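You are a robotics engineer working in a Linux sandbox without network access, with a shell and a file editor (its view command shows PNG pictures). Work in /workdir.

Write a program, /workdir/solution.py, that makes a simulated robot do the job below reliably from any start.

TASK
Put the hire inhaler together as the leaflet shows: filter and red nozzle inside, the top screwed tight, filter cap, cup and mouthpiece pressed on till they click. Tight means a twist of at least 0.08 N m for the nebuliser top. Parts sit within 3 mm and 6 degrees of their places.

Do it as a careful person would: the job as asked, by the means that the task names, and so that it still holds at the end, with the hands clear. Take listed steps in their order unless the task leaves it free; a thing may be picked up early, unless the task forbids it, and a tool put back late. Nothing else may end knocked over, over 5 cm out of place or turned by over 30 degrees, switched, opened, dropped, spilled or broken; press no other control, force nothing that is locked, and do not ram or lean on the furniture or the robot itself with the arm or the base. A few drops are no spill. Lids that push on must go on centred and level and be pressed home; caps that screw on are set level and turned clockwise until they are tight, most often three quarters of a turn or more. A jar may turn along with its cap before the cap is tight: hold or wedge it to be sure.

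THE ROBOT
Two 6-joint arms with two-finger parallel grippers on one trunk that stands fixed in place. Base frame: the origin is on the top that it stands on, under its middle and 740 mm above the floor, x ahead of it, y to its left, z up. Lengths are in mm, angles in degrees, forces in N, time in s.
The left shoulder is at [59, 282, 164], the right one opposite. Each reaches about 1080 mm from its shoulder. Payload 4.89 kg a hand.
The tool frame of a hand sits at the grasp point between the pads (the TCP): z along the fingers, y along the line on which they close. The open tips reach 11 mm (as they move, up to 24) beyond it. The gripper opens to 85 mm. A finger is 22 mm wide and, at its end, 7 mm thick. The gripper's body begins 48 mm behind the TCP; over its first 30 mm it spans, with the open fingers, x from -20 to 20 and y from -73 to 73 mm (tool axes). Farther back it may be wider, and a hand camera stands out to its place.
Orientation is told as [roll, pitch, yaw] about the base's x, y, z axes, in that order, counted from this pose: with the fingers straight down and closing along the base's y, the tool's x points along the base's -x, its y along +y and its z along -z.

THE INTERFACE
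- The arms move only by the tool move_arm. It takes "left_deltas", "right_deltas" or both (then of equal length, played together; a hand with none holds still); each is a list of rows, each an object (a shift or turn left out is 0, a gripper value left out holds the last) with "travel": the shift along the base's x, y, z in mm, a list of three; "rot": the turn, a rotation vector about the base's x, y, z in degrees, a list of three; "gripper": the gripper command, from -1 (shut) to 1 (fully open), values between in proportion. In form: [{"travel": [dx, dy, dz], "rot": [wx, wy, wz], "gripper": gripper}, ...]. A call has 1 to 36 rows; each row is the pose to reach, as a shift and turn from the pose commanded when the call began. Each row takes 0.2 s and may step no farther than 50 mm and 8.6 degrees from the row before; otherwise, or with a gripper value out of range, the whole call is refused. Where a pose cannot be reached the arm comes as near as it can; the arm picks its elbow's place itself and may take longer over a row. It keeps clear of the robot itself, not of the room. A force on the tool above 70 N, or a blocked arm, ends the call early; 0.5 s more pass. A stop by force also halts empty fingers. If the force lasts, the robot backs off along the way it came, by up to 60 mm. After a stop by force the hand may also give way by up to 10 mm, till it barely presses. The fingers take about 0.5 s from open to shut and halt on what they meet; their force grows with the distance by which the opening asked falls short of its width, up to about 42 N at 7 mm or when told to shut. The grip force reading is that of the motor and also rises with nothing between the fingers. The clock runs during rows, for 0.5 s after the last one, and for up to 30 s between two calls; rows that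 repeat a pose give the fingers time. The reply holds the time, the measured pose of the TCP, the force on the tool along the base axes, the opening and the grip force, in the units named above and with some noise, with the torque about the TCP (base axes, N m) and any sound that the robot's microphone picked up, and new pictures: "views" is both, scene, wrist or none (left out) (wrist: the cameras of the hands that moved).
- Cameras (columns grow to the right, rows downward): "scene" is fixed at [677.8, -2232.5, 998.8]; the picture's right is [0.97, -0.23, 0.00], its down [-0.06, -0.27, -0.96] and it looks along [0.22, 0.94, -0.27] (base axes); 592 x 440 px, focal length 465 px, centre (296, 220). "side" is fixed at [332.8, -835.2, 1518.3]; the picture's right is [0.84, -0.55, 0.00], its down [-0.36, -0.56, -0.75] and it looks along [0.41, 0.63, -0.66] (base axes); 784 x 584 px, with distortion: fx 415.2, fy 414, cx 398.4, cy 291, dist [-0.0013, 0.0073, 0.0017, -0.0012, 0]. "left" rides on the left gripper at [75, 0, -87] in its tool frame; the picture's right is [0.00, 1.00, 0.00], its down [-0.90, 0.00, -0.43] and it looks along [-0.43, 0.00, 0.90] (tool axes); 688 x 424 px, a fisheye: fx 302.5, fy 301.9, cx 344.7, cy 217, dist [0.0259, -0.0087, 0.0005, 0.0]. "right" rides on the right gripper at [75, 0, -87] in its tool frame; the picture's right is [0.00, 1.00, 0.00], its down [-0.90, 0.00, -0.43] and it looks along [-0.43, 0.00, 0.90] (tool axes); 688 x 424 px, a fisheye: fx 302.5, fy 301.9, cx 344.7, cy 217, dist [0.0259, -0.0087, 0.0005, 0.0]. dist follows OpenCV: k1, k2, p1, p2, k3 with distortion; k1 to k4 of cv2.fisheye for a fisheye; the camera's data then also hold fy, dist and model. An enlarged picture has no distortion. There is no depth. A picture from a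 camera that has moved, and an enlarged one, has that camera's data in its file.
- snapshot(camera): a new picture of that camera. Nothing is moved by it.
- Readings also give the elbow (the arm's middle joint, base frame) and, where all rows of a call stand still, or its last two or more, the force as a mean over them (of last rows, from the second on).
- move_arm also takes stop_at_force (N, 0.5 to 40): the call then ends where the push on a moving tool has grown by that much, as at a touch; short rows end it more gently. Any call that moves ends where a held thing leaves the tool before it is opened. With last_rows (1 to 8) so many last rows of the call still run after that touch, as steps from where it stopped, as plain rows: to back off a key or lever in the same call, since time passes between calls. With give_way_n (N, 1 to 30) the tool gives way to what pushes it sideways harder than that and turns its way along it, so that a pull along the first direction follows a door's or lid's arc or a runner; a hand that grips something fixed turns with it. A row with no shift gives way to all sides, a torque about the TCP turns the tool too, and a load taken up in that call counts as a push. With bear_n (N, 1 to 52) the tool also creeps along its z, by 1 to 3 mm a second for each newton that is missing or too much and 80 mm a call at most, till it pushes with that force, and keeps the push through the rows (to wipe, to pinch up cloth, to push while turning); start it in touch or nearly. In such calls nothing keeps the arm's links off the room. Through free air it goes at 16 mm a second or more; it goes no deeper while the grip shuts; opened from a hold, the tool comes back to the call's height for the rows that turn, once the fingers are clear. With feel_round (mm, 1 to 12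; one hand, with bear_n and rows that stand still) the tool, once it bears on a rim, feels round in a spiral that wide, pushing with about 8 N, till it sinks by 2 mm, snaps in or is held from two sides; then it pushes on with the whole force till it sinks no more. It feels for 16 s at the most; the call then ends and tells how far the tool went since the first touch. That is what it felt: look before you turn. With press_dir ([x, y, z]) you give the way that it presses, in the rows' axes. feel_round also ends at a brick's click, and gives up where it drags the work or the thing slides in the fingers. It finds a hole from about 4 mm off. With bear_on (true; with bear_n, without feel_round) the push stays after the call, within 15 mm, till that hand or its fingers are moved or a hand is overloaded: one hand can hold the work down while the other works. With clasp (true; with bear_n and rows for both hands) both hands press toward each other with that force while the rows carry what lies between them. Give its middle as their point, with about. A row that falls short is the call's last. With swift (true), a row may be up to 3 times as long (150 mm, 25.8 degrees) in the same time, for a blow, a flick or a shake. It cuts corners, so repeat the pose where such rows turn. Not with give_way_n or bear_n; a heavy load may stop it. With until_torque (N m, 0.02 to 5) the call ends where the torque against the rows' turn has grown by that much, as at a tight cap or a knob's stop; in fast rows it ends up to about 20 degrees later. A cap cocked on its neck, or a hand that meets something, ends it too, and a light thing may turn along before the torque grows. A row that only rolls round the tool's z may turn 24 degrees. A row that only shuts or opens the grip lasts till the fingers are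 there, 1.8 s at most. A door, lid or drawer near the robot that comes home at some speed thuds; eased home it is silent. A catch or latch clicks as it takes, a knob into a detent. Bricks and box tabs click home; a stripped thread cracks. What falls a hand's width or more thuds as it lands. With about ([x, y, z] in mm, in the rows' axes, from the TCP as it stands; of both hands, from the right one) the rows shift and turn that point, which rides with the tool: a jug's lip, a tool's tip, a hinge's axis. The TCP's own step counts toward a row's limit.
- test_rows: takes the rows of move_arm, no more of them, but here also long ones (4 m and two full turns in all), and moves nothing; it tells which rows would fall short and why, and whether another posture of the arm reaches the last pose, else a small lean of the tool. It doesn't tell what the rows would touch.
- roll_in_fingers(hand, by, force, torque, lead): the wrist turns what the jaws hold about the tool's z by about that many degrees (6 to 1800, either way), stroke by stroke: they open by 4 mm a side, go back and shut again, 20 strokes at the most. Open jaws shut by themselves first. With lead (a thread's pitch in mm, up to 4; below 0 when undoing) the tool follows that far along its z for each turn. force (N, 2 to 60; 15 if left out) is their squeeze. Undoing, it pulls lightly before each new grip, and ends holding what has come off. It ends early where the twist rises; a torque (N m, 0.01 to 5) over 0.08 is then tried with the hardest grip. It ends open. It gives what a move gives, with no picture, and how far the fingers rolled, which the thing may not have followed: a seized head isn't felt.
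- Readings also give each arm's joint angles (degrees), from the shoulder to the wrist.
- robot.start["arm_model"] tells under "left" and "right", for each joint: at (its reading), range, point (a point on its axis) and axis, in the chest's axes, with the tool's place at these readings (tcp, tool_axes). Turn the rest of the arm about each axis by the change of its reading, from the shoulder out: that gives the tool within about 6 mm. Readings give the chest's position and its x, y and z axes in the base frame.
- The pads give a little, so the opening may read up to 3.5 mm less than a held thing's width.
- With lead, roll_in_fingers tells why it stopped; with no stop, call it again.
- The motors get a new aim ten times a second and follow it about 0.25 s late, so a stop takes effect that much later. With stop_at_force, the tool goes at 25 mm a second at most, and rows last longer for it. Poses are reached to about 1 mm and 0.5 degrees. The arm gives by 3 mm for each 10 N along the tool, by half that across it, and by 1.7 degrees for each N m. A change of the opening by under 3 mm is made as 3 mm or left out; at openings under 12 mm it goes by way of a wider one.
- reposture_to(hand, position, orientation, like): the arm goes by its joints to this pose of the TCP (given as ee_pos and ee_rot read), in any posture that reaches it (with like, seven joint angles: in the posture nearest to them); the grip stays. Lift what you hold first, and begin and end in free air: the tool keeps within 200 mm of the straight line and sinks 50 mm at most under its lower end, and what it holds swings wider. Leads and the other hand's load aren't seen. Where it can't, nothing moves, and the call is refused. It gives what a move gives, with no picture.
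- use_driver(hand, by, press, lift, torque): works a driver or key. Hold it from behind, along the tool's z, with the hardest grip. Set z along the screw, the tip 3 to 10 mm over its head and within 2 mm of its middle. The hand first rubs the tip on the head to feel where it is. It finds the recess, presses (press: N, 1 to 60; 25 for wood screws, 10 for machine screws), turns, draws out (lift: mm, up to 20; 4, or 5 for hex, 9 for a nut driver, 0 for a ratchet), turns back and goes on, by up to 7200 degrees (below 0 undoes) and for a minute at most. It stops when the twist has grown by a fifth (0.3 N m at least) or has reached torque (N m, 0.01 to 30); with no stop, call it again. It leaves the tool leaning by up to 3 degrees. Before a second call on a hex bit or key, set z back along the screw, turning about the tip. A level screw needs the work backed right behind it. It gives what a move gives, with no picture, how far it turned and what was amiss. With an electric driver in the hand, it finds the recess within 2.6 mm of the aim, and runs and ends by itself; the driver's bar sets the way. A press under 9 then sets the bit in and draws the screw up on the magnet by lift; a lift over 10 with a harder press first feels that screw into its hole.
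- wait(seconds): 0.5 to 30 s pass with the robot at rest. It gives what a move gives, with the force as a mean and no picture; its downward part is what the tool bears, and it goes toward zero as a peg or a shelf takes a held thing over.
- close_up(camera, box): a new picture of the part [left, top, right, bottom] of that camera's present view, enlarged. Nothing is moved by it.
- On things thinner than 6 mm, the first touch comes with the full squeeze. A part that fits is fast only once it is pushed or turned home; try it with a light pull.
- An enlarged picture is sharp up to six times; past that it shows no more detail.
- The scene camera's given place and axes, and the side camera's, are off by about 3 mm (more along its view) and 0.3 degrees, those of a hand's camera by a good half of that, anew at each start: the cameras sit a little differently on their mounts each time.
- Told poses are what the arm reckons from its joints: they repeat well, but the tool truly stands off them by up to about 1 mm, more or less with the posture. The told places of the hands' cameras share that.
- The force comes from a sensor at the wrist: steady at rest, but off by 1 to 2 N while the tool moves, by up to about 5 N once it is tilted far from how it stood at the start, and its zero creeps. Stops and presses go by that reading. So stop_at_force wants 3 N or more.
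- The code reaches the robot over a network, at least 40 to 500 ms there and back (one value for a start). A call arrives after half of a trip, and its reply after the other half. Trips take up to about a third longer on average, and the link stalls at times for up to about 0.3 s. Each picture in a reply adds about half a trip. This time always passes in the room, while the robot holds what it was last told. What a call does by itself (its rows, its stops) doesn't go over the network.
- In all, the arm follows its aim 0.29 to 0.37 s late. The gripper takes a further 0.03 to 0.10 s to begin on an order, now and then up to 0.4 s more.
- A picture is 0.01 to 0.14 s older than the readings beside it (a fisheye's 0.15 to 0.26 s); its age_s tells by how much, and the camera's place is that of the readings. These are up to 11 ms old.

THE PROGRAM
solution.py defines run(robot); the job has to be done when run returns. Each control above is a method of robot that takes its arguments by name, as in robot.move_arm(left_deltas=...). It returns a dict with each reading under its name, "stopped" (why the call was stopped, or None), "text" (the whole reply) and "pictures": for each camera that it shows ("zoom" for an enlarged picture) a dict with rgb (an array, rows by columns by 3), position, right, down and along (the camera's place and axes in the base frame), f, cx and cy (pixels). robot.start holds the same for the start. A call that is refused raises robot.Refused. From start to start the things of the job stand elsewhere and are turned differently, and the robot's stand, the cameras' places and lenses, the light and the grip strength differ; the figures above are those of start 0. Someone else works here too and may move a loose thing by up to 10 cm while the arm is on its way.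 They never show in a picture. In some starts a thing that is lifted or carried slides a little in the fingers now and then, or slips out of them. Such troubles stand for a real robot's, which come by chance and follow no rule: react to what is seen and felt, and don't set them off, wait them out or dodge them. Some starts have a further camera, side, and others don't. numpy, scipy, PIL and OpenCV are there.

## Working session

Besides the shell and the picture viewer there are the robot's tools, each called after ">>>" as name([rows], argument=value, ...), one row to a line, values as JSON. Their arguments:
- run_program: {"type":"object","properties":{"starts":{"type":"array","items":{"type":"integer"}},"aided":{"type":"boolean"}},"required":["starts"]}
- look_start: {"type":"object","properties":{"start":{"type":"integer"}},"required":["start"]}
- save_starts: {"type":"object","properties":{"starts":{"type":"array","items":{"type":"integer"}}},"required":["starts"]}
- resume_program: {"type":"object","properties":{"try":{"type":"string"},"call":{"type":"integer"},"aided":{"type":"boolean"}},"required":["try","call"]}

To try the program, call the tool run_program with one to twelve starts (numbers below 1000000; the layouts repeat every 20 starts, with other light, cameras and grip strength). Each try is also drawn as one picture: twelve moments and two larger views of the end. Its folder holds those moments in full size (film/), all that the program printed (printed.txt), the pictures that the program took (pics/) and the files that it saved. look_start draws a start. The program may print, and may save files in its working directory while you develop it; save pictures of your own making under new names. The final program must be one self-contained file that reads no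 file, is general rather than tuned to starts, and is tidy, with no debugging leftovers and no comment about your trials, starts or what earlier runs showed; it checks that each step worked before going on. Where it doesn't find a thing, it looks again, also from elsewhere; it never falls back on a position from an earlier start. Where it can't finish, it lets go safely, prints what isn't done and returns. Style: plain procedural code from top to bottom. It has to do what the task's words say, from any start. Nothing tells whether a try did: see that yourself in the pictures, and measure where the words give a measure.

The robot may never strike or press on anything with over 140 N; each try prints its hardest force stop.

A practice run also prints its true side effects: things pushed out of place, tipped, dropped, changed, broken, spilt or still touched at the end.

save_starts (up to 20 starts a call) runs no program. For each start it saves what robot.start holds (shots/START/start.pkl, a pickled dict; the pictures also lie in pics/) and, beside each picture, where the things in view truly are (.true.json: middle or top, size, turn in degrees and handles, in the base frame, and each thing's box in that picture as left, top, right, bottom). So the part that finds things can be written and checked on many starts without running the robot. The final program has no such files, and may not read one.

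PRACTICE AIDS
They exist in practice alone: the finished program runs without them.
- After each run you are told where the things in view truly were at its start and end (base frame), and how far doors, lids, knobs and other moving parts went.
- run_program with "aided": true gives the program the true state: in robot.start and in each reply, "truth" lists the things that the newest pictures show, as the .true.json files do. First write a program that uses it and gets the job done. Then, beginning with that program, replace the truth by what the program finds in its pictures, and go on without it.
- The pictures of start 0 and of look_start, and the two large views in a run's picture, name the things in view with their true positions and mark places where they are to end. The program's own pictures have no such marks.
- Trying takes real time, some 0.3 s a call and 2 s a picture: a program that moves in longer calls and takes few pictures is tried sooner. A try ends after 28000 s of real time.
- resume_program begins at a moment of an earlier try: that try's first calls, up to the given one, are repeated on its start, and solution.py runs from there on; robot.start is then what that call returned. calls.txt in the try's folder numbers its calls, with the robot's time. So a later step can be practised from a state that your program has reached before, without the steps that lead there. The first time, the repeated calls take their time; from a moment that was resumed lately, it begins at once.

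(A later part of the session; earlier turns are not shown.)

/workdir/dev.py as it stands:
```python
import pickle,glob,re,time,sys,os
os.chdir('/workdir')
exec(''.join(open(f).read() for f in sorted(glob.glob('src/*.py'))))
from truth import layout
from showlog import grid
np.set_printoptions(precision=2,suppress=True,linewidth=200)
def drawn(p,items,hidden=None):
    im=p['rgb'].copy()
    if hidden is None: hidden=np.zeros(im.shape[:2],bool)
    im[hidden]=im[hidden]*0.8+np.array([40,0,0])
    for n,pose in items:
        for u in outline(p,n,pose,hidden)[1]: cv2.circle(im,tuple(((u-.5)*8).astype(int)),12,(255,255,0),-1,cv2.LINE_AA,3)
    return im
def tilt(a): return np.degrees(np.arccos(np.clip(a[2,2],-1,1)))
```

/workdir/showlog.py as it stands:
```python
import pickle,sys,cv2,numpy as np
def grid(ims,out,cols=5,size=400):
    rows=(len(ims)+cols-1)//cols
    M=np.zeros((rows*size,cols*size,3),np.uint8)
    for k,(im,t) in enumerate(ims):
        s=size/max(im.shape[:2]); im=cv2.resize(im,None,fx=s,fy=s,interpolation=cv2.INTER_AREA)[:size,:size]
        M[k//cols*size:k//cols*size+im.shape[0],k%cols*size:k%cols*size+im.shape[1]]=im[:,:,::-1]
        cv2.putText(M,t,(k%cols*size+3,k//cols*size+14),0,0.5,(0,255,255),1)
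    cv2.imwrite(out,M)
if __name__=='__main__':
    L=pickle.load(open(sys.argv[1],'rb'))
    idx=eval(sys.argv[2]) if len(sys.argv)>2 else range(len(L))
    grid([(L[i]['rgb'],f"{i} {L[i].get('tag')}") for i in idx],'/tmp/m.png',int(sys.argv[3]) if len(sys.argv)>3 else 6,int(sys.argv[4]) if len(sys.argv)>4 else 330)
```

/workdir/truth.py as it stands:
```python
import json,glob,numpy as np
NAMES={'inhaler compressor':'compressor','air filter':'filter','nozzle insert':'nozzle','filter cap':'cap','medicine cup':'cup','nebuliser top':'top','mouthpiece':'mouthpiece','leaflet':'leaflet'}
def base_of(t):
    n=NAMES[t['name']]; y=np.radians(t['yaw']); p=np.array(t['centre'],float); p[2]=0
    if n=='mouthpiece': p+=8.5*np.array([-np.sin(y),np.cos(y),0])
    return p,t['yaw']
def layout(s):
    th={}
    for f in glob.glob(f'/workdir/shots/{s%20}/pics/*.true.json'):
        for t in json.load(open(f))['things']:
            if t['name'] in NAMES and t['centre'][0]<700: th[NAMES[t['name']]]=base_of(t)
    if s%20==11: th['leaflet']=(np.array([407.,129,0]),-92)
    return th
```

View /workdir/runs/014_start0/film.png

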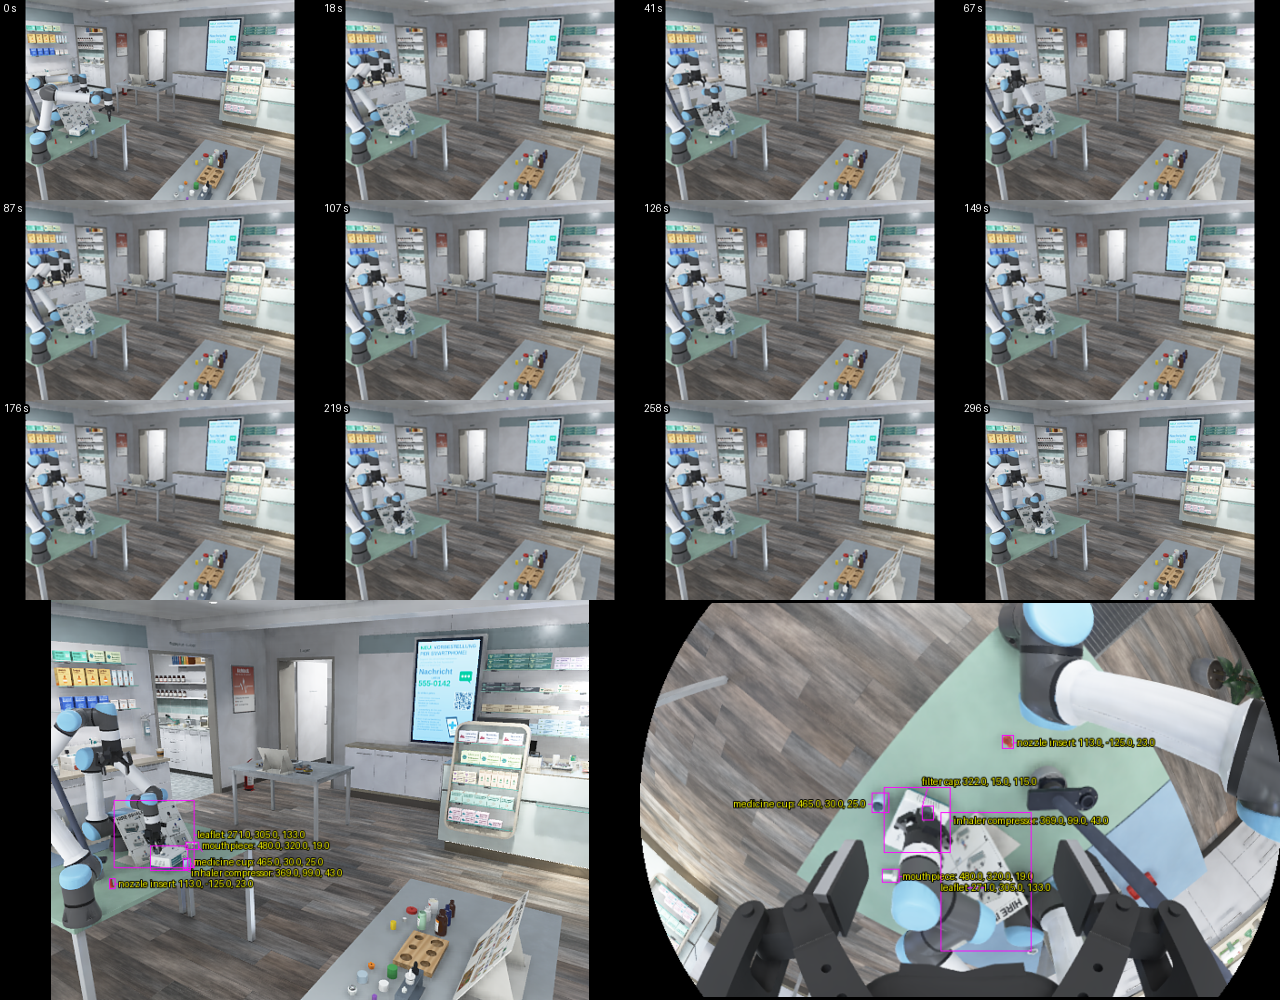

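```bash
cd /workdir && wc -l src/*.py overlay.py dev.py && cat src/a_arm.py src/b_things.py
```

```text
  131 src/a_arm.py
   90 src/b_things.py
  109 src/c_vision.py
  130 src/d_fit.py
  208 src/e_move.py
  189 src/f_look.py
  310 src/g_job.py
   65 overlay.py
   14 dev.py
 1246 total
"""Assemble the hire inhaler as its leaflet shows.

One arm picks and fits the parts in the leaflet's order: filter, filter cap, cup, nozzle, top,
mouthpiece. The cup turns freely on its nipple, so that arm holds it from the side while the
other arm tightens the top. All places come from the hand cameras. Lengths are in mm.
"""
import cv2
import numpy as np
from scipy.optimize import least_squares
from scipy.spatial import ConvexHull
from scipy.spatial.distance import cdist
from scipy.spatial.transform import Rotation

HANDS = ("left", "right")
UP = np.array([0.0, 0.0, 1.0])
TOOL_DOWN = np.diag([-1.0, 1.0, -1.0])

# The right arm; the left one is its mirror image.
SHOULDER = np.array([60.0, -420.0, 164.0])
UPPER_ARM, FOREARM, WRIST_SIDE, WRIST_AHEAD, WRIST_TO_TCP = 424.6, 392.0, 134.0, 100.0, 242.0
CAMERA_ON_TOOL = np.array([75.0, 0.0, -87.0])
JOINT_RANGE = np.array([[-165, 165], [-90, 107], [10, 161], [-60, 268], [12, 168], [-170, 170]])


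# ---------------------------------------------------------------- geometry of the robot

def turn(axis, degrees):
    return Rotation.from_rotvec(np.asarray(axis, float) * degrees, degrees=True).as_matrix()


def wrap(degrees, period=360):
    return (degrees + period / 2) % period - period / 2


def heading(vector):
    return float(np.degrees(np.arctan2(vector[1], vector[0])))


def at_height(point, z):
    return np.array([point[0], point[1], z], float)


def tool_axes(yaw, lean=0.0):
    """Tool pointing down, then leaned so that the fingers point toward the heading yaw."""
    return turn(UP, yaw) @ turn([0, 1, 0], -lean) @ TOOL_DOWN


def mirror(hand):
    return np.diag([1.0, -1.0 if hand == "left" else 1.0, 1.0])


def arm_frames(hand, joints):
    """TCP, tool axes, and the arm's links as (start, end, radius)."""
    pan, lift, elbow, wrist1, wrist2, wrist3 = np.radians(joints)
    ahead, side = np.array([np.cos(pan), np.sin(pan), 0]), np.array([-np.sin(pan), np.cos(pan), 0])
    knee = SHOULDER + UPPER_ARM * (ahead * np.sin(lift) + UP * np.cos(lift))
    end = knee + FOREARM * (ahead * np.sin(lift + elbow) + UP * np.cos(lift + elbow))
    slope = lift + elbow - wrist1
    out, across = ahead * np.cos(slope) - UP * np.sin(slope), -UP * np.cos(slope) - ahead * np.sin(slope)
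    z = side * np.cos(wrist2) + across * np.sin(wrist2)
    x = -out * np.cos(wrist3) - (across * np.cos(wrist2) - side * np.sin(wrist2)) * np.sin(wrist3)
    bend = end + WRIST_SIDE * side
    centre = bend + WRIST_AHEAD * out
    links = [(SHOULDER - 130 * UP, SHOULDER + 20 * UP, 70), (SHOULDER, SHOULDER + 158 * side, 66),
             (SHOULDER + 138 * side, knee + 138 * side, 56), (knee + 150 * side, knee, 66),
             (knee + 7 * side, end + 7 * side, 48), (end - 15 * side, bend, 46),
             (bend - 25 * out, centre, 46), (centre - 25 * z, centre + 95 * z, 44)]
    m = mirror(hand)
    axes = m @ np.column_stack([x, np.cross(z, x), z]) @ m
    return m @ (centre + WRIST_TO_TCP * z), axes, [(m @ a, m @ b, r) for a, b, r in links]


def joints_for(hand, position, axes):
    """Elbow-up joint angles for a pose, or None if it is out of the joints' range."""
    m = mirror(hand)
    x, z = m @ axes[:, 0], m @ axes[:, 2]
    centre = m @ position - WRIST_TO_TCP * z - SHOULDER
    distance = np.hypot(centre[0], centre[1])
    if distance < WRIST_SIDE + 20:
        return None
    pan = np.arctan2(centre[1], centre[0]) - np.arcsin(WRIST_SIDE / distance)
    ahead, side = np.array([np.cos(pan), np.sin(pan), 0]), np.array([-np.sin(pan), np.cos(pan), 0])
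    wrist2 = np.arccos(np.clip(z @ side, -0.999, 0.999))
    slope = np.arctan2(-z @ ahead, -z[2])
    out, across = ahead * np.cos(slope) - UP * np.sin(slope), -UP * np.cos(slope) - ahead * np.sin(slope)
    end = centre - WRIST_AHEAD * out
    forward, up = end @ ahead, end[2]
    cosine = (forward ** 2 + up ** 2 - UPPER_ARM ** 2 - FOREARM ** 2) / (2 * UPPER_ARM * FOREARM)
    if abs(cosine) > 1:
        return None
    elbow = np.arccos(cosine)
    lift = np.arctan2(forward, up) - np.arctan2(FOREARM * np.sin(elbow), UPPER_ARM + FOREARM * cosine)
    wrist3 = np.arctan2(-x @ (across * np.cos(wrist2) - side * np.sin(wrist2)), -x @ out)
    joints = np.degrees([pan, lift, elbow, lift + elbow - slope, wrist2, wrist3])
    return joints if np.all((joints >= JOINT_RANGE[:, 0]) & (joints <= JOINT_RANGE[:, 1])) else None


def tip_reach(width):
    """How far the fingertips stand beyond the TCP; they swing forward as they close."""
    return np.sqrt(57.15 ** 2 - (width / 2 - 5) ** 2) - 33.0


def hand_balls(width):
    """Gripper and camera as rows of (x, y, z, radius) in the tool's axes."""
    half, tip = width / 2, tip_reach(width)
    balls = [(0, 0, -82, 38), (0, 0, -110, 42), (0, 0, -135, 42), (-48, 0, -100, 24), (-48, 0, -115, 24),
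             (50, 0, -108, 11), (66, 0, -106, 11), (78, 0, -93, 24)]
    for s in (-1, 1):
        for x in (-6.5, 0, 6.5):
            balls += [(x, s * (half + 4), tip - d, 5) for d in (5, 12, 20, 28, 36)]
        for x in (-7, 7):
            balls += [(x, s * (half + 10), tip - d, 6) for d in (15, 25, 35)]
            balls += [(x, s * (half + 11), tip - 46, 11), (x, s * (half + 26), tip - 51, 10)]
            balls += [(x, s * (half + 26 + t * (36 - half * 0.85)), tip - 51 - t * (tip + 35), 13)
                      for t in (0.25, 0.5, 0.75, 1)]
            balls += [(x, s * (half / 2 + 12), tip / 2 - 58, 14), (x, s * 38, -88, 15)]
    return np.array(balls, float)


def link_balls(links):
    return np.vstack([np.column_stack([np.linspace(a, b, n), np.full(n, r)]) for a, b, r in links
                      for n in [int(np.linalg.norm(b - a) / r * 1.5) + 2]])


def placed(balls, position, axes):
    return np.column_stack([balls[:, :3] @ axes.T + position, balls[:, 3]])


POLE = link_balls([(np.array(a, float), np.array(b, float), r) for a, b, r in
                   [((0, 0, 10), (0, 0, 45), 50), ((0, 0, 90), (-155, 0, 850), 27),
                    ((-55, 0, 105), (55, 0, 105), 27)]])


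# ---------------------------------------------------------------- the things

AROUND = np.linspace(0, 2 * np.pi, 40, endpoint=False)


def ring(radius, z):
    return np.column_stack([radius * np.cos(AROUND), radius * np.sin(AROUND), np.full(len(AROUND), z)])


def lathe(*profile):
    return [np.vstack([ring(*a), ring(*b)]) for a, b in zip(profile, profile[1:])]


def tube(*ends):
    """Oval tube along y; each end is (y, z, half width, half height, slant)."""
    return np.vstack([np.column_stack([w * np.cos(AROUND), y + h * slant * np.sin(AROUND), z + h * np.sin(AROUND)])
                      for y, z, w, h, slant in ends])


def lattice(xs, ys, zs):
    return np.array([(x, y, z) for x in xs for y in ys for z in zs], float)


def on_leaflet(points):
    """From the plane of the leaflet's slanted board to the leaflet's own axes."""
    return points @ turn([1, 0, 0], 62.3).T + [0, -26.3, 132.8]


def border(half_x, half_y, count):
    """Points around a rectangle."""
    corners = lattice((-half_x, half_x), (-half_y, half_y), [0])[[0, 1, 3, 2, 0]]
    return np.vstack([np.linspace(a, b, count, endpoint=False) for a, b in zip(corners, corners[1:])])


# Convex pieces of each thing, upright, with the origin under its axis.
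PIECES = {
    "filter port": lathe((10.6, 0), (10.6, 8.5), (9, 10.3)),
    "air port": lathe((6, 0), (6, 10.2), (4, 12)),
    "filter": lathe((7, 0.5), (7, 19), (6.1, 20)),
    "cap": lathe((13.7, 0), (13.7, 21.6), (12.8, 24)),
    "cup": lathe((15.85, 0), (15.85, 12.1), (18.45, 17.15), (18.45, 45.8), (17.8, 50)),
    "nozzle": lathe((12.1, 0), (12.1, 0.9), (6.45, 6), (6.45, 43.2), (4, 45.8)),
    "top": lathe((21.85, 0), (21.85, 12.6), (12, 27), (10.94, 27.5), (10.94, 40.7), (10, 42)),
    "mouthpiece": lathe((14, 0), (14, 34.7), (12.4, 37)) + [
        tube((-10, 26.4, 10.6, 6.5, -0.2), (-43.1, 31.6, 12.9, 5.3, -0.2)),
        tube((10, 26.15, 9, 9, 0), (26.85, 26.15, 9, 9, 0))],
}
# Edges on a thing's upper face, as closed loops.
MARKS = {
    "leaflet": [on_leaflet(border(210, 150, 12))],
    "filter port": [ring(8, 9.8)],
    "air port": [ring(1.9, 12)],
    "cap": [border(0.9, 7, 1) + [x, 0, 24] for x in (-5, 0, 5)],
    "cup": [ring(15.87, 50)],
    "top": [ring(8.38, 42)],
}
HULLS = {name: ConvexHull(np.vstack(pieces)) for name, pieces in PIECES.items()}
HULLS["compressor"] = ConvexHull(lattice((-85, 85), (-65, 65), (0, 74)))
HULLS["leaflet"] = ConvexHull(np.vstack([on_leaflet(border(210, 150, 1)), lattice((-145, 145), [96], [0])]))
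FACES = {name: np.unique(hull.equations.round(3), axis=0) for name, hull in HULLS.items()}
BALLS = {name: np.insert(hull.points[hull.vertices][::3], 3, 0, axis=1) for name, hull in HULLS.items()}
SEEN = 0.55    # share of an outline that has to lie on edges

# Brightness, greenness and redness against the table's, as logarithms: (middle, spread).
WHITE = (0.45, -0.11, 0.06), (0.2, 0.05, 0.09)
COLOURS = {
    "table": ((0, 0, 0), (0.45, 0.045, 0.15)),
    "compressor": WHITE, "filter": WHITE, "mouthpiece": WHITE,
    "leaflet": ((0.2, -0.105, 0.11), (0.2, 0.04, 0.08)),
    "cap": ((-0.55, -0.12, -0.05), (0.25, 0.05, 0.09)),
    "cup": ((-0.2, -0.085, -0.25), (0.5, 0.05, 0.1)),
    "nozzle": ((-0.6, -0.45, 0.95), (0.4, 0.2, 0.4)),
    "top": ((-0.65, -0.19, -0.95), (0.4, 0.1, 0.3)),
}

# In the leaflet's order. grip: fingertips above the part's foot. mouth, entered, seat: heights of its foot
# where it meets what takes it, where it has found its way in, and at the end. period: turn that looks the same.
PARTS = {
    "filter": dict(port="filter port", onto="filter port", width=14, height=20, grip=12, mouth=84, entered=82, seat=75),
    "cap": dict(port="filter port", onto="filter port", width=27.4, height=24, grip=11, mouth=95, entered=84, seat=74,
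                period=180),
    "cup": dict(port="air port", onto="air port", width=37, height=50, grip=22, mouth=86, entered=83, seat=74),
    "nozzle": dict(port="air port", onto="cup", width=13, height=46, grip=36, mouth=124, entered=96, seat=92),
    "top": dict(port="air port", onto="cup", width=43.7, height=42, grip=4, mouth=138, entered=122.3, seat=116),
    "mouthpiece": dict(port="air port", onto="top", width=28, height=37, grip=13, mouth=158, entered=155, seat=142.5,
                       period=360),
}
PORTS = {"filter port": np.array([-48.0, 0, 74]), "air port": np.array([40.0, 0, 74])}
```

```bash
cd /workdir && cat src/c_vision.py src/d_fit.py
```

```text
# ---------------------------------------------------------------- finding things in pictures

def project(picture, points):
    """Pixel coordinates of points in the base frame."""
    x, y, z = (np.moveaxis((points - picture["position"]) @ camera_axes(picture), -1, 0))
    if picture.get("model") == "fisheye":
        sideways = np.hypot(x, y) + 1e-9
        angle = np.minimum(np.arctan2(sideways, z), 1.6)
        scale = angle * np.polyval([*picture["dist"][::-1], 1], angle ** 2) / sideways
    else:
        scale = 1 / np.maximum(z, 1)
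    return np.stack([picture["cx"] + picture["f"] * scale * x,
                     picture["cy"] + picture.get("fy", picture["f"]) * scale * y], -1)


def camera_axes(picture):
    return np.column_stack([picture["right"], picture["down"], picture["along"]])


def in_place(points, pose):
    return points @ pose[1].T + pose[0]


def in_frame(image, pixels, margin=0):
    return np.all((pixels > margin) & (pixels < np.array(image.shape[1::-1]) - margin), axis=-1)


def values_at(image, pixels):
    columns = np.clip(pixels[..., 0].astype(int), 0, image.shape[1] - 1)
    return image[np.clip(pixels[..., 1].astype(int), 0, image.shape[0] - 1), columns]


def shadow_of(picture, bodies, margin):
    """Mask of the pixels that convex bodies cover."""
    mask = np.zeros(picture["rgb"].shape[:2], np.uint8)
    for body in bodies:
        middles = (body[:, None] + body[None]).reshape(-1, 3) / 2 if len(body) < 20 else body
        cv2.fillConvexPoly(mask, cv2.convexHull(project(picture, middles).astype(np.int32)), 1)
    return cv2.dilate(mask, np.ones((2 * margin + 1, 2 * margin + 1))) > 0


def likeness(picture, name):
    """How well each pixel fits a thing's colour, 0 to 1. The green table is the reference."""
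    if "tones" not in picture:
        red, green, blue = cv2.split(np.log(cv2.GaussianBlur(picture["rgb"].astype(np.float32), (0, 0), 0.8) + 8))
        tones = np.dstack([(red + green + blue) / 3, green - (red + blue) / 2, red - blue])
        greenness = cv2.blur(tones[..., 1], (7, 7))
        picture["tones"] = tones - np.median(tones[greenness > np.percentile(greenness, 97) - 0.03], axis=0)
    middle, spread = COLOURS[name]
    return np.exp(-0.5 * (((picture["tones"] - middle) / spread) ** 2).sum(axis=2))


def probes(name):
    """Points that lie within a thing's silhouette, and points that lie around it."""
    if name in ("compressor", "leaflet"):
        x, y = (85, 65) if name == "compressor" else (210, 150)
        inner, outer = (np.vstack([border(x + d, y + d, 4) for d in steps]) for steps in ((-4, -12, -50), (5, 15, 30)))
        if name == "leaflet":
            return on_leaflet(inner), on_leaflet(outer)
        return inner + 72 * UP, outer + 60 * UP
    radius, height = PARTS[name]["width"] / 2, PARTS[name]["height"]
    inner = np.vstack([ring(0.35 * radius, height / 2)[::10], ring(0.75 * radius, height / 2)[::5]])
    outer = ring(radius + 0.4 * height + 6, height / 2)[::2]
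    if name == "mouthpiece":
        return (np.vstack([inner, lattice((-5, 5), (-38, -28, -18, 20), [28])]),
                np.vstack([lattice((-26, 26), (-40, -20, 0, 20), [25]), lattice((-10, 10), (-54, 38), [28])]))
    return inner, outer


def search(pictures, name, known):
    """The likeliest rough poses of a thing on the table, with scores from 0 to 1. Known things are masked out."""
    inner, outer = probes(name)
    small = name in PARTS
    views = [(picture, likeness(picture, name), likeness(picture, "table"),
              ~shadow_of(picture, [in_place(HULLS[n].points[HULLS[n].vertices], p) for n, p in known.items()], 2))
             for picture in pictures]

    def scores(guesses):
        turns = Rotation.from_euler("z", guesses[:, 2], degrees=True).as_matrix()
        points = np.vstack([inner, outer]) @ turns.transpose(0, 2, 1) + guesses[:, None] * [1, 1, 0]
        total, weight = 0, 0.3
        for picture, alike, table, free in views:
            pixels = project(picture, points)
            seen = in_frame(free, pixels) & values_at(free, pixels)
            match = values_at(alike, pixels)
            apart = (1 - match) * (values_at(table, pixels) if small else 1)
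            within, around = seen[:, :len(inner)], seen[:, len(inner):]
            share = within.mean(axis=1) * (around.mean(axis=1) > 0.3)
            total += share * ((match[:, :len(inner)] * within).sum(axis=1) / (within.sum(axis=1) + 0.5)
                              * (apart[:, len(inner):] * around).sum(axis=1) / (around.sum(axis=1) + 0.5))
            weight += share
        return total / weight

    pitch = {"leaflet": 45, "compressor": 25, "mouthpiece": 14}.get(name, 6)
    yaws = [0] if small and name != "mouthpiece" else range(0, 180 if name == "compressor" else 360, 20)
    guesses = lattice(np.arange(-120, 720, pitch), np.arange(-450, 450, pitch), yaws)
    rough = scores(guesses)
    for _ in range(3):
        best, step = guesses[np.argsort(-rough)[:40]], np.array([pitch, pitch, 20.0 * (len(yaws) > 1)])
        for keep in (30, 20, 10, 5, 3, 1):
            step *= 0.55
            best = np.unique((best[:, None] + step * lattice(*[(-1, 0, 1)] * 3)).reshape(-1, 3), axis=0)
            best = best[np.argsort(-scores(best))[:keep]]
        if scores(best)[0] < 0.08:
            return
        yield (at_height(best[0], 0), turn(UP, best[0, 2])), scores(best)[0]
        rough[np.linalg.norm(guesses[:, :2] - best[0, :2], axis=1) < 25 + 2 * pitch] = 0


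# ---------------------------------------------------------------- measuring things by their outlines

def outline(picture, name, pose, hidden):
    """The visible outline: points in the thing's own axes, their pixels and their normals."""
    pieces = [p[cv2.convexHull(project(picture, in_place(p, pose)).astype(np.float32), returnPoints=False)[:, 0]]
              for p in PIECES.get(name, [])]
    eye = (picture["position"] - pose[0]) @ pose[1]
    loops = pieces + [mark for mark in MARKS.get(name, []) if eye[2] > mark[0, 2] + 20]
    corners = [project(picture, in_place(loop, pose)) for loop in loops]
    sides = [np.roll(c, -1, axis=0) - c for c in corners]
    lengths = [np.linalg.norm(s, axis=1) + 1e-9 for s in sides]
    outward = [s[:, ::-1] * [1, -1] / n[:, None] for s, n in zip(sides, lengths)]
    spacing = max(2.0, lengths[0].sum() / 130)
    points, normals = [], []
    for k, loop in enumerate(loops):
        reached = np.concatenate([[0], np.cumsum(lengths[k])])
        i, t = np.divmod(np.interp(np.arange(0, reached[-1] - 0.1, spacing), reached, np.arange(len(reached))), 1)
        i, t = i.astype(int), t[:, None]
        pixels = corners[k][i] + t * sides[k][i]
        keep = np.ones(len(i), bool)
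        for j in range(len(pieces) if k < len(pieces) else 0):
            beyond = (pixels @ outward[j].T - (corners[j] * outward[j]).sum(axis=1)).max(axis=1)
            keep &= beyond > (0.01 if j > k else -0.01)
        points.append(((1 - t) * loop[i] + t * np.roll(loop, -1, axis=0)[i])[keep])
        normals.append(outward[k][i][keep])
    points, normals = np.vstack(points), np.vstack(normals)
    pixels = project(picture, in_place(points, pose))
    seen = in_frame(hidden, pixels, 3) & ~values_at(hidden, pixels)
    return points[seen], pixels[seen], normals[seen], seen.mean()


def smoothed(picture, blur):
    key = f"smoothed {blur}"
    if key not in picture:
        picture[key] = cv2.GaussianBlur(np.sqrt(picture["rgb"].astype(np.float32)), (0, 0), blur)
    return picture[key]


def sampled(image, pixels):
    return cv2.remap(image, (pixels - 0.5).astype(np.float32), None, cv2.INTER_LINEAR, borderMode=cv2.BORDER_REPLICATE)


def edges_near(picture, pixels, normals, reach):
    """Offset along each normal to the likeliest edge, and that edge's strength."""
    steps = np.arange(-reach - 1, reach + 1.01, 0.5)
    colours = sampled(smoothed(picture, 1.2), pixels[:, None] + steps[:, None] * normals[:, None])
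    slopes, steps = np.linalg.norm(colours[:, 2:] - colours[:, :-2], axis=2), steps[1:-1]
    best = np.argmax((slopes * np.exp(-0.5 * (steps / reach) ** 2))[:, 1:-1], axis=1) + 1
    before, peak, after = (slopes[np.arange(len(best)), best + d] for d in (-1, 0, 1))
    return steps[best] + np.clip(0.25 * (before - after) / np.minimum(before - 2 * peak + after, -1e-6), -0.5, 0.5), peak


def moved(pose, change, frame=np.eye(3)):
    """A pose shifted (mm) and turned (degrees) along a frame's axes, about a point 20 mm up the thing."""
    axes = turn(frame @ change[3:6], 1) @ pose[1]
    return pose[0] + frame @ change[:3] + 20 * (pose[1] - axes)[:, 2], axes


def solve(scene, spread):
    """Fit outlines to edges. scene(x) lists (picture, name, pose, hidden); spread is each unknown's likely size.

    Returns x and the share of the outlines that lies on edges.
    """
    spread = np.asarray(spread, float)
    x = np.zeros(len(spread))
    for reach in (10, 8, 6, 4, 3, 3):
        matches, strengths = [], []
        for picture, name, pose, hidden in scene(x * spread):
            points, pixels, normals, share = outline(picture, name, pose, hidden)
            if share < 0.25:
                return x * spread, 0.0
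            offsets, strength = edges_near(picture, pixels, normals, reach)
            matches.append((points, normals, pixels + offsets[:, None] * normals))
            strengths.append(strength)
        clear = np.clip(np.concatenate(strengths) / 0.12 - 0.4, 0, 1)

        def errors(y):
            return np.concatenate([((project(picture, in_place(points, pose)) - edges) * normals).sum(axis=1)
                                   for (picture, _, pose, _), (points, normals, edges) in zip(scene(y * spread), matches)])

        error = errors(x)
        slopes = np.column_stack([errors(x + d) - error for d in 0.01 * np.eye(len(x))]) / 0.01
        for _ in range(3):
            weighted = slopes.T * clear / (1 + (3 * error / reach) ** 2) / 8
            step = np.linalg.solve(weighted @ slopes + np.eye(len(x)), weighted @ error + x)
            x, error = x - step, error - slopes @ step
    return x * spread, float(np.mean(clear * (np.abs(error) < 1.5)))


def slid_into_place(picture, name, pose, hidden, reach, frame):
    """The pose, slid along a frame's first two axes to where most of its outline meets edges, and that share."""
    _, pixels, normals, share = outline(picture, name, pose, hidden)
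    if share < 0.25:
        return pose, 0.0
    middle = in_place(20 * UP, pose)
    per_mm = project(picture, middle + frame[:, :2].T) - project(picture, middle)
    pitch = 3 / np.linalg.norm(per_mm[0])
    shifts = lattice(np.arange(-reach, reach, pitch), np.arange(-reach, reach, pitch), [0])
    spots = pixels[::2] + (shifts[:, :2] @ per_mm)[:, None]
    image = smoothed(picture, 2.5)
    slopes = np.linalg.norm(sampled(image, spots + 2 * normals[::2]) - sampled(image, spots - 2 * normals[::2]), axis=2)
    sideways = 2 * normals[::2, ::-1] * [1, -1]
    slopes -= np.linalg.norm(sampled(image, spots + sideways) - sampled(image, spots - sideways), axis=2)
    score = (slopes / (np.abs(slopes) + 0.4)).mean(axis=1)
    return (pose[0] + frame @ shifts[score.argmax()], pose[1]), score.max()


def measure(picture, name, guesses, hidden, reach, spread, frame=np.eye(3)):
    """The best fitting pose within reach of one of the guesses, and its support from 0 to 1."""
    slid = sorted((slid_into_place(picture, name, guess, hidden, reach, frame) for guess in guesses), key=lambda s: -s[1])
    fits = []
    for pose, _ in slid[:3]:
        change, support = solve(lambda x: [(picture, name, moved(pose, x, frame), hidden)], spread)
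        fits.append((moved(pose, change, frame), support))
    return max(fits, key=lambda fit: fit[1])


def corrected(picture, mount):
    """The picture with its camera's told place corrected by a shift and turn in the camera's axes."""
    axes = camera_axes(picture)
    right, down, along = (axes @ turn(mount[3:6], 1)).T
    return dict(picture, position=picture["position"] + axes @ mount[:3], right=right, down=down, along=along)


def finger_bodies(tool, width):
    tip = tip_reach(width)
    return [in_place(lattice((-11.5, 11.5), side * (width / 2 + np.array(ys)), tip - np.array(zs)), tool)
            for side in (-1, 1) for ys, zs in (((-0.3, 8), (0, 40)), ((6, 17), (10, 42)), ((2, 35), (40, 62)))]
```

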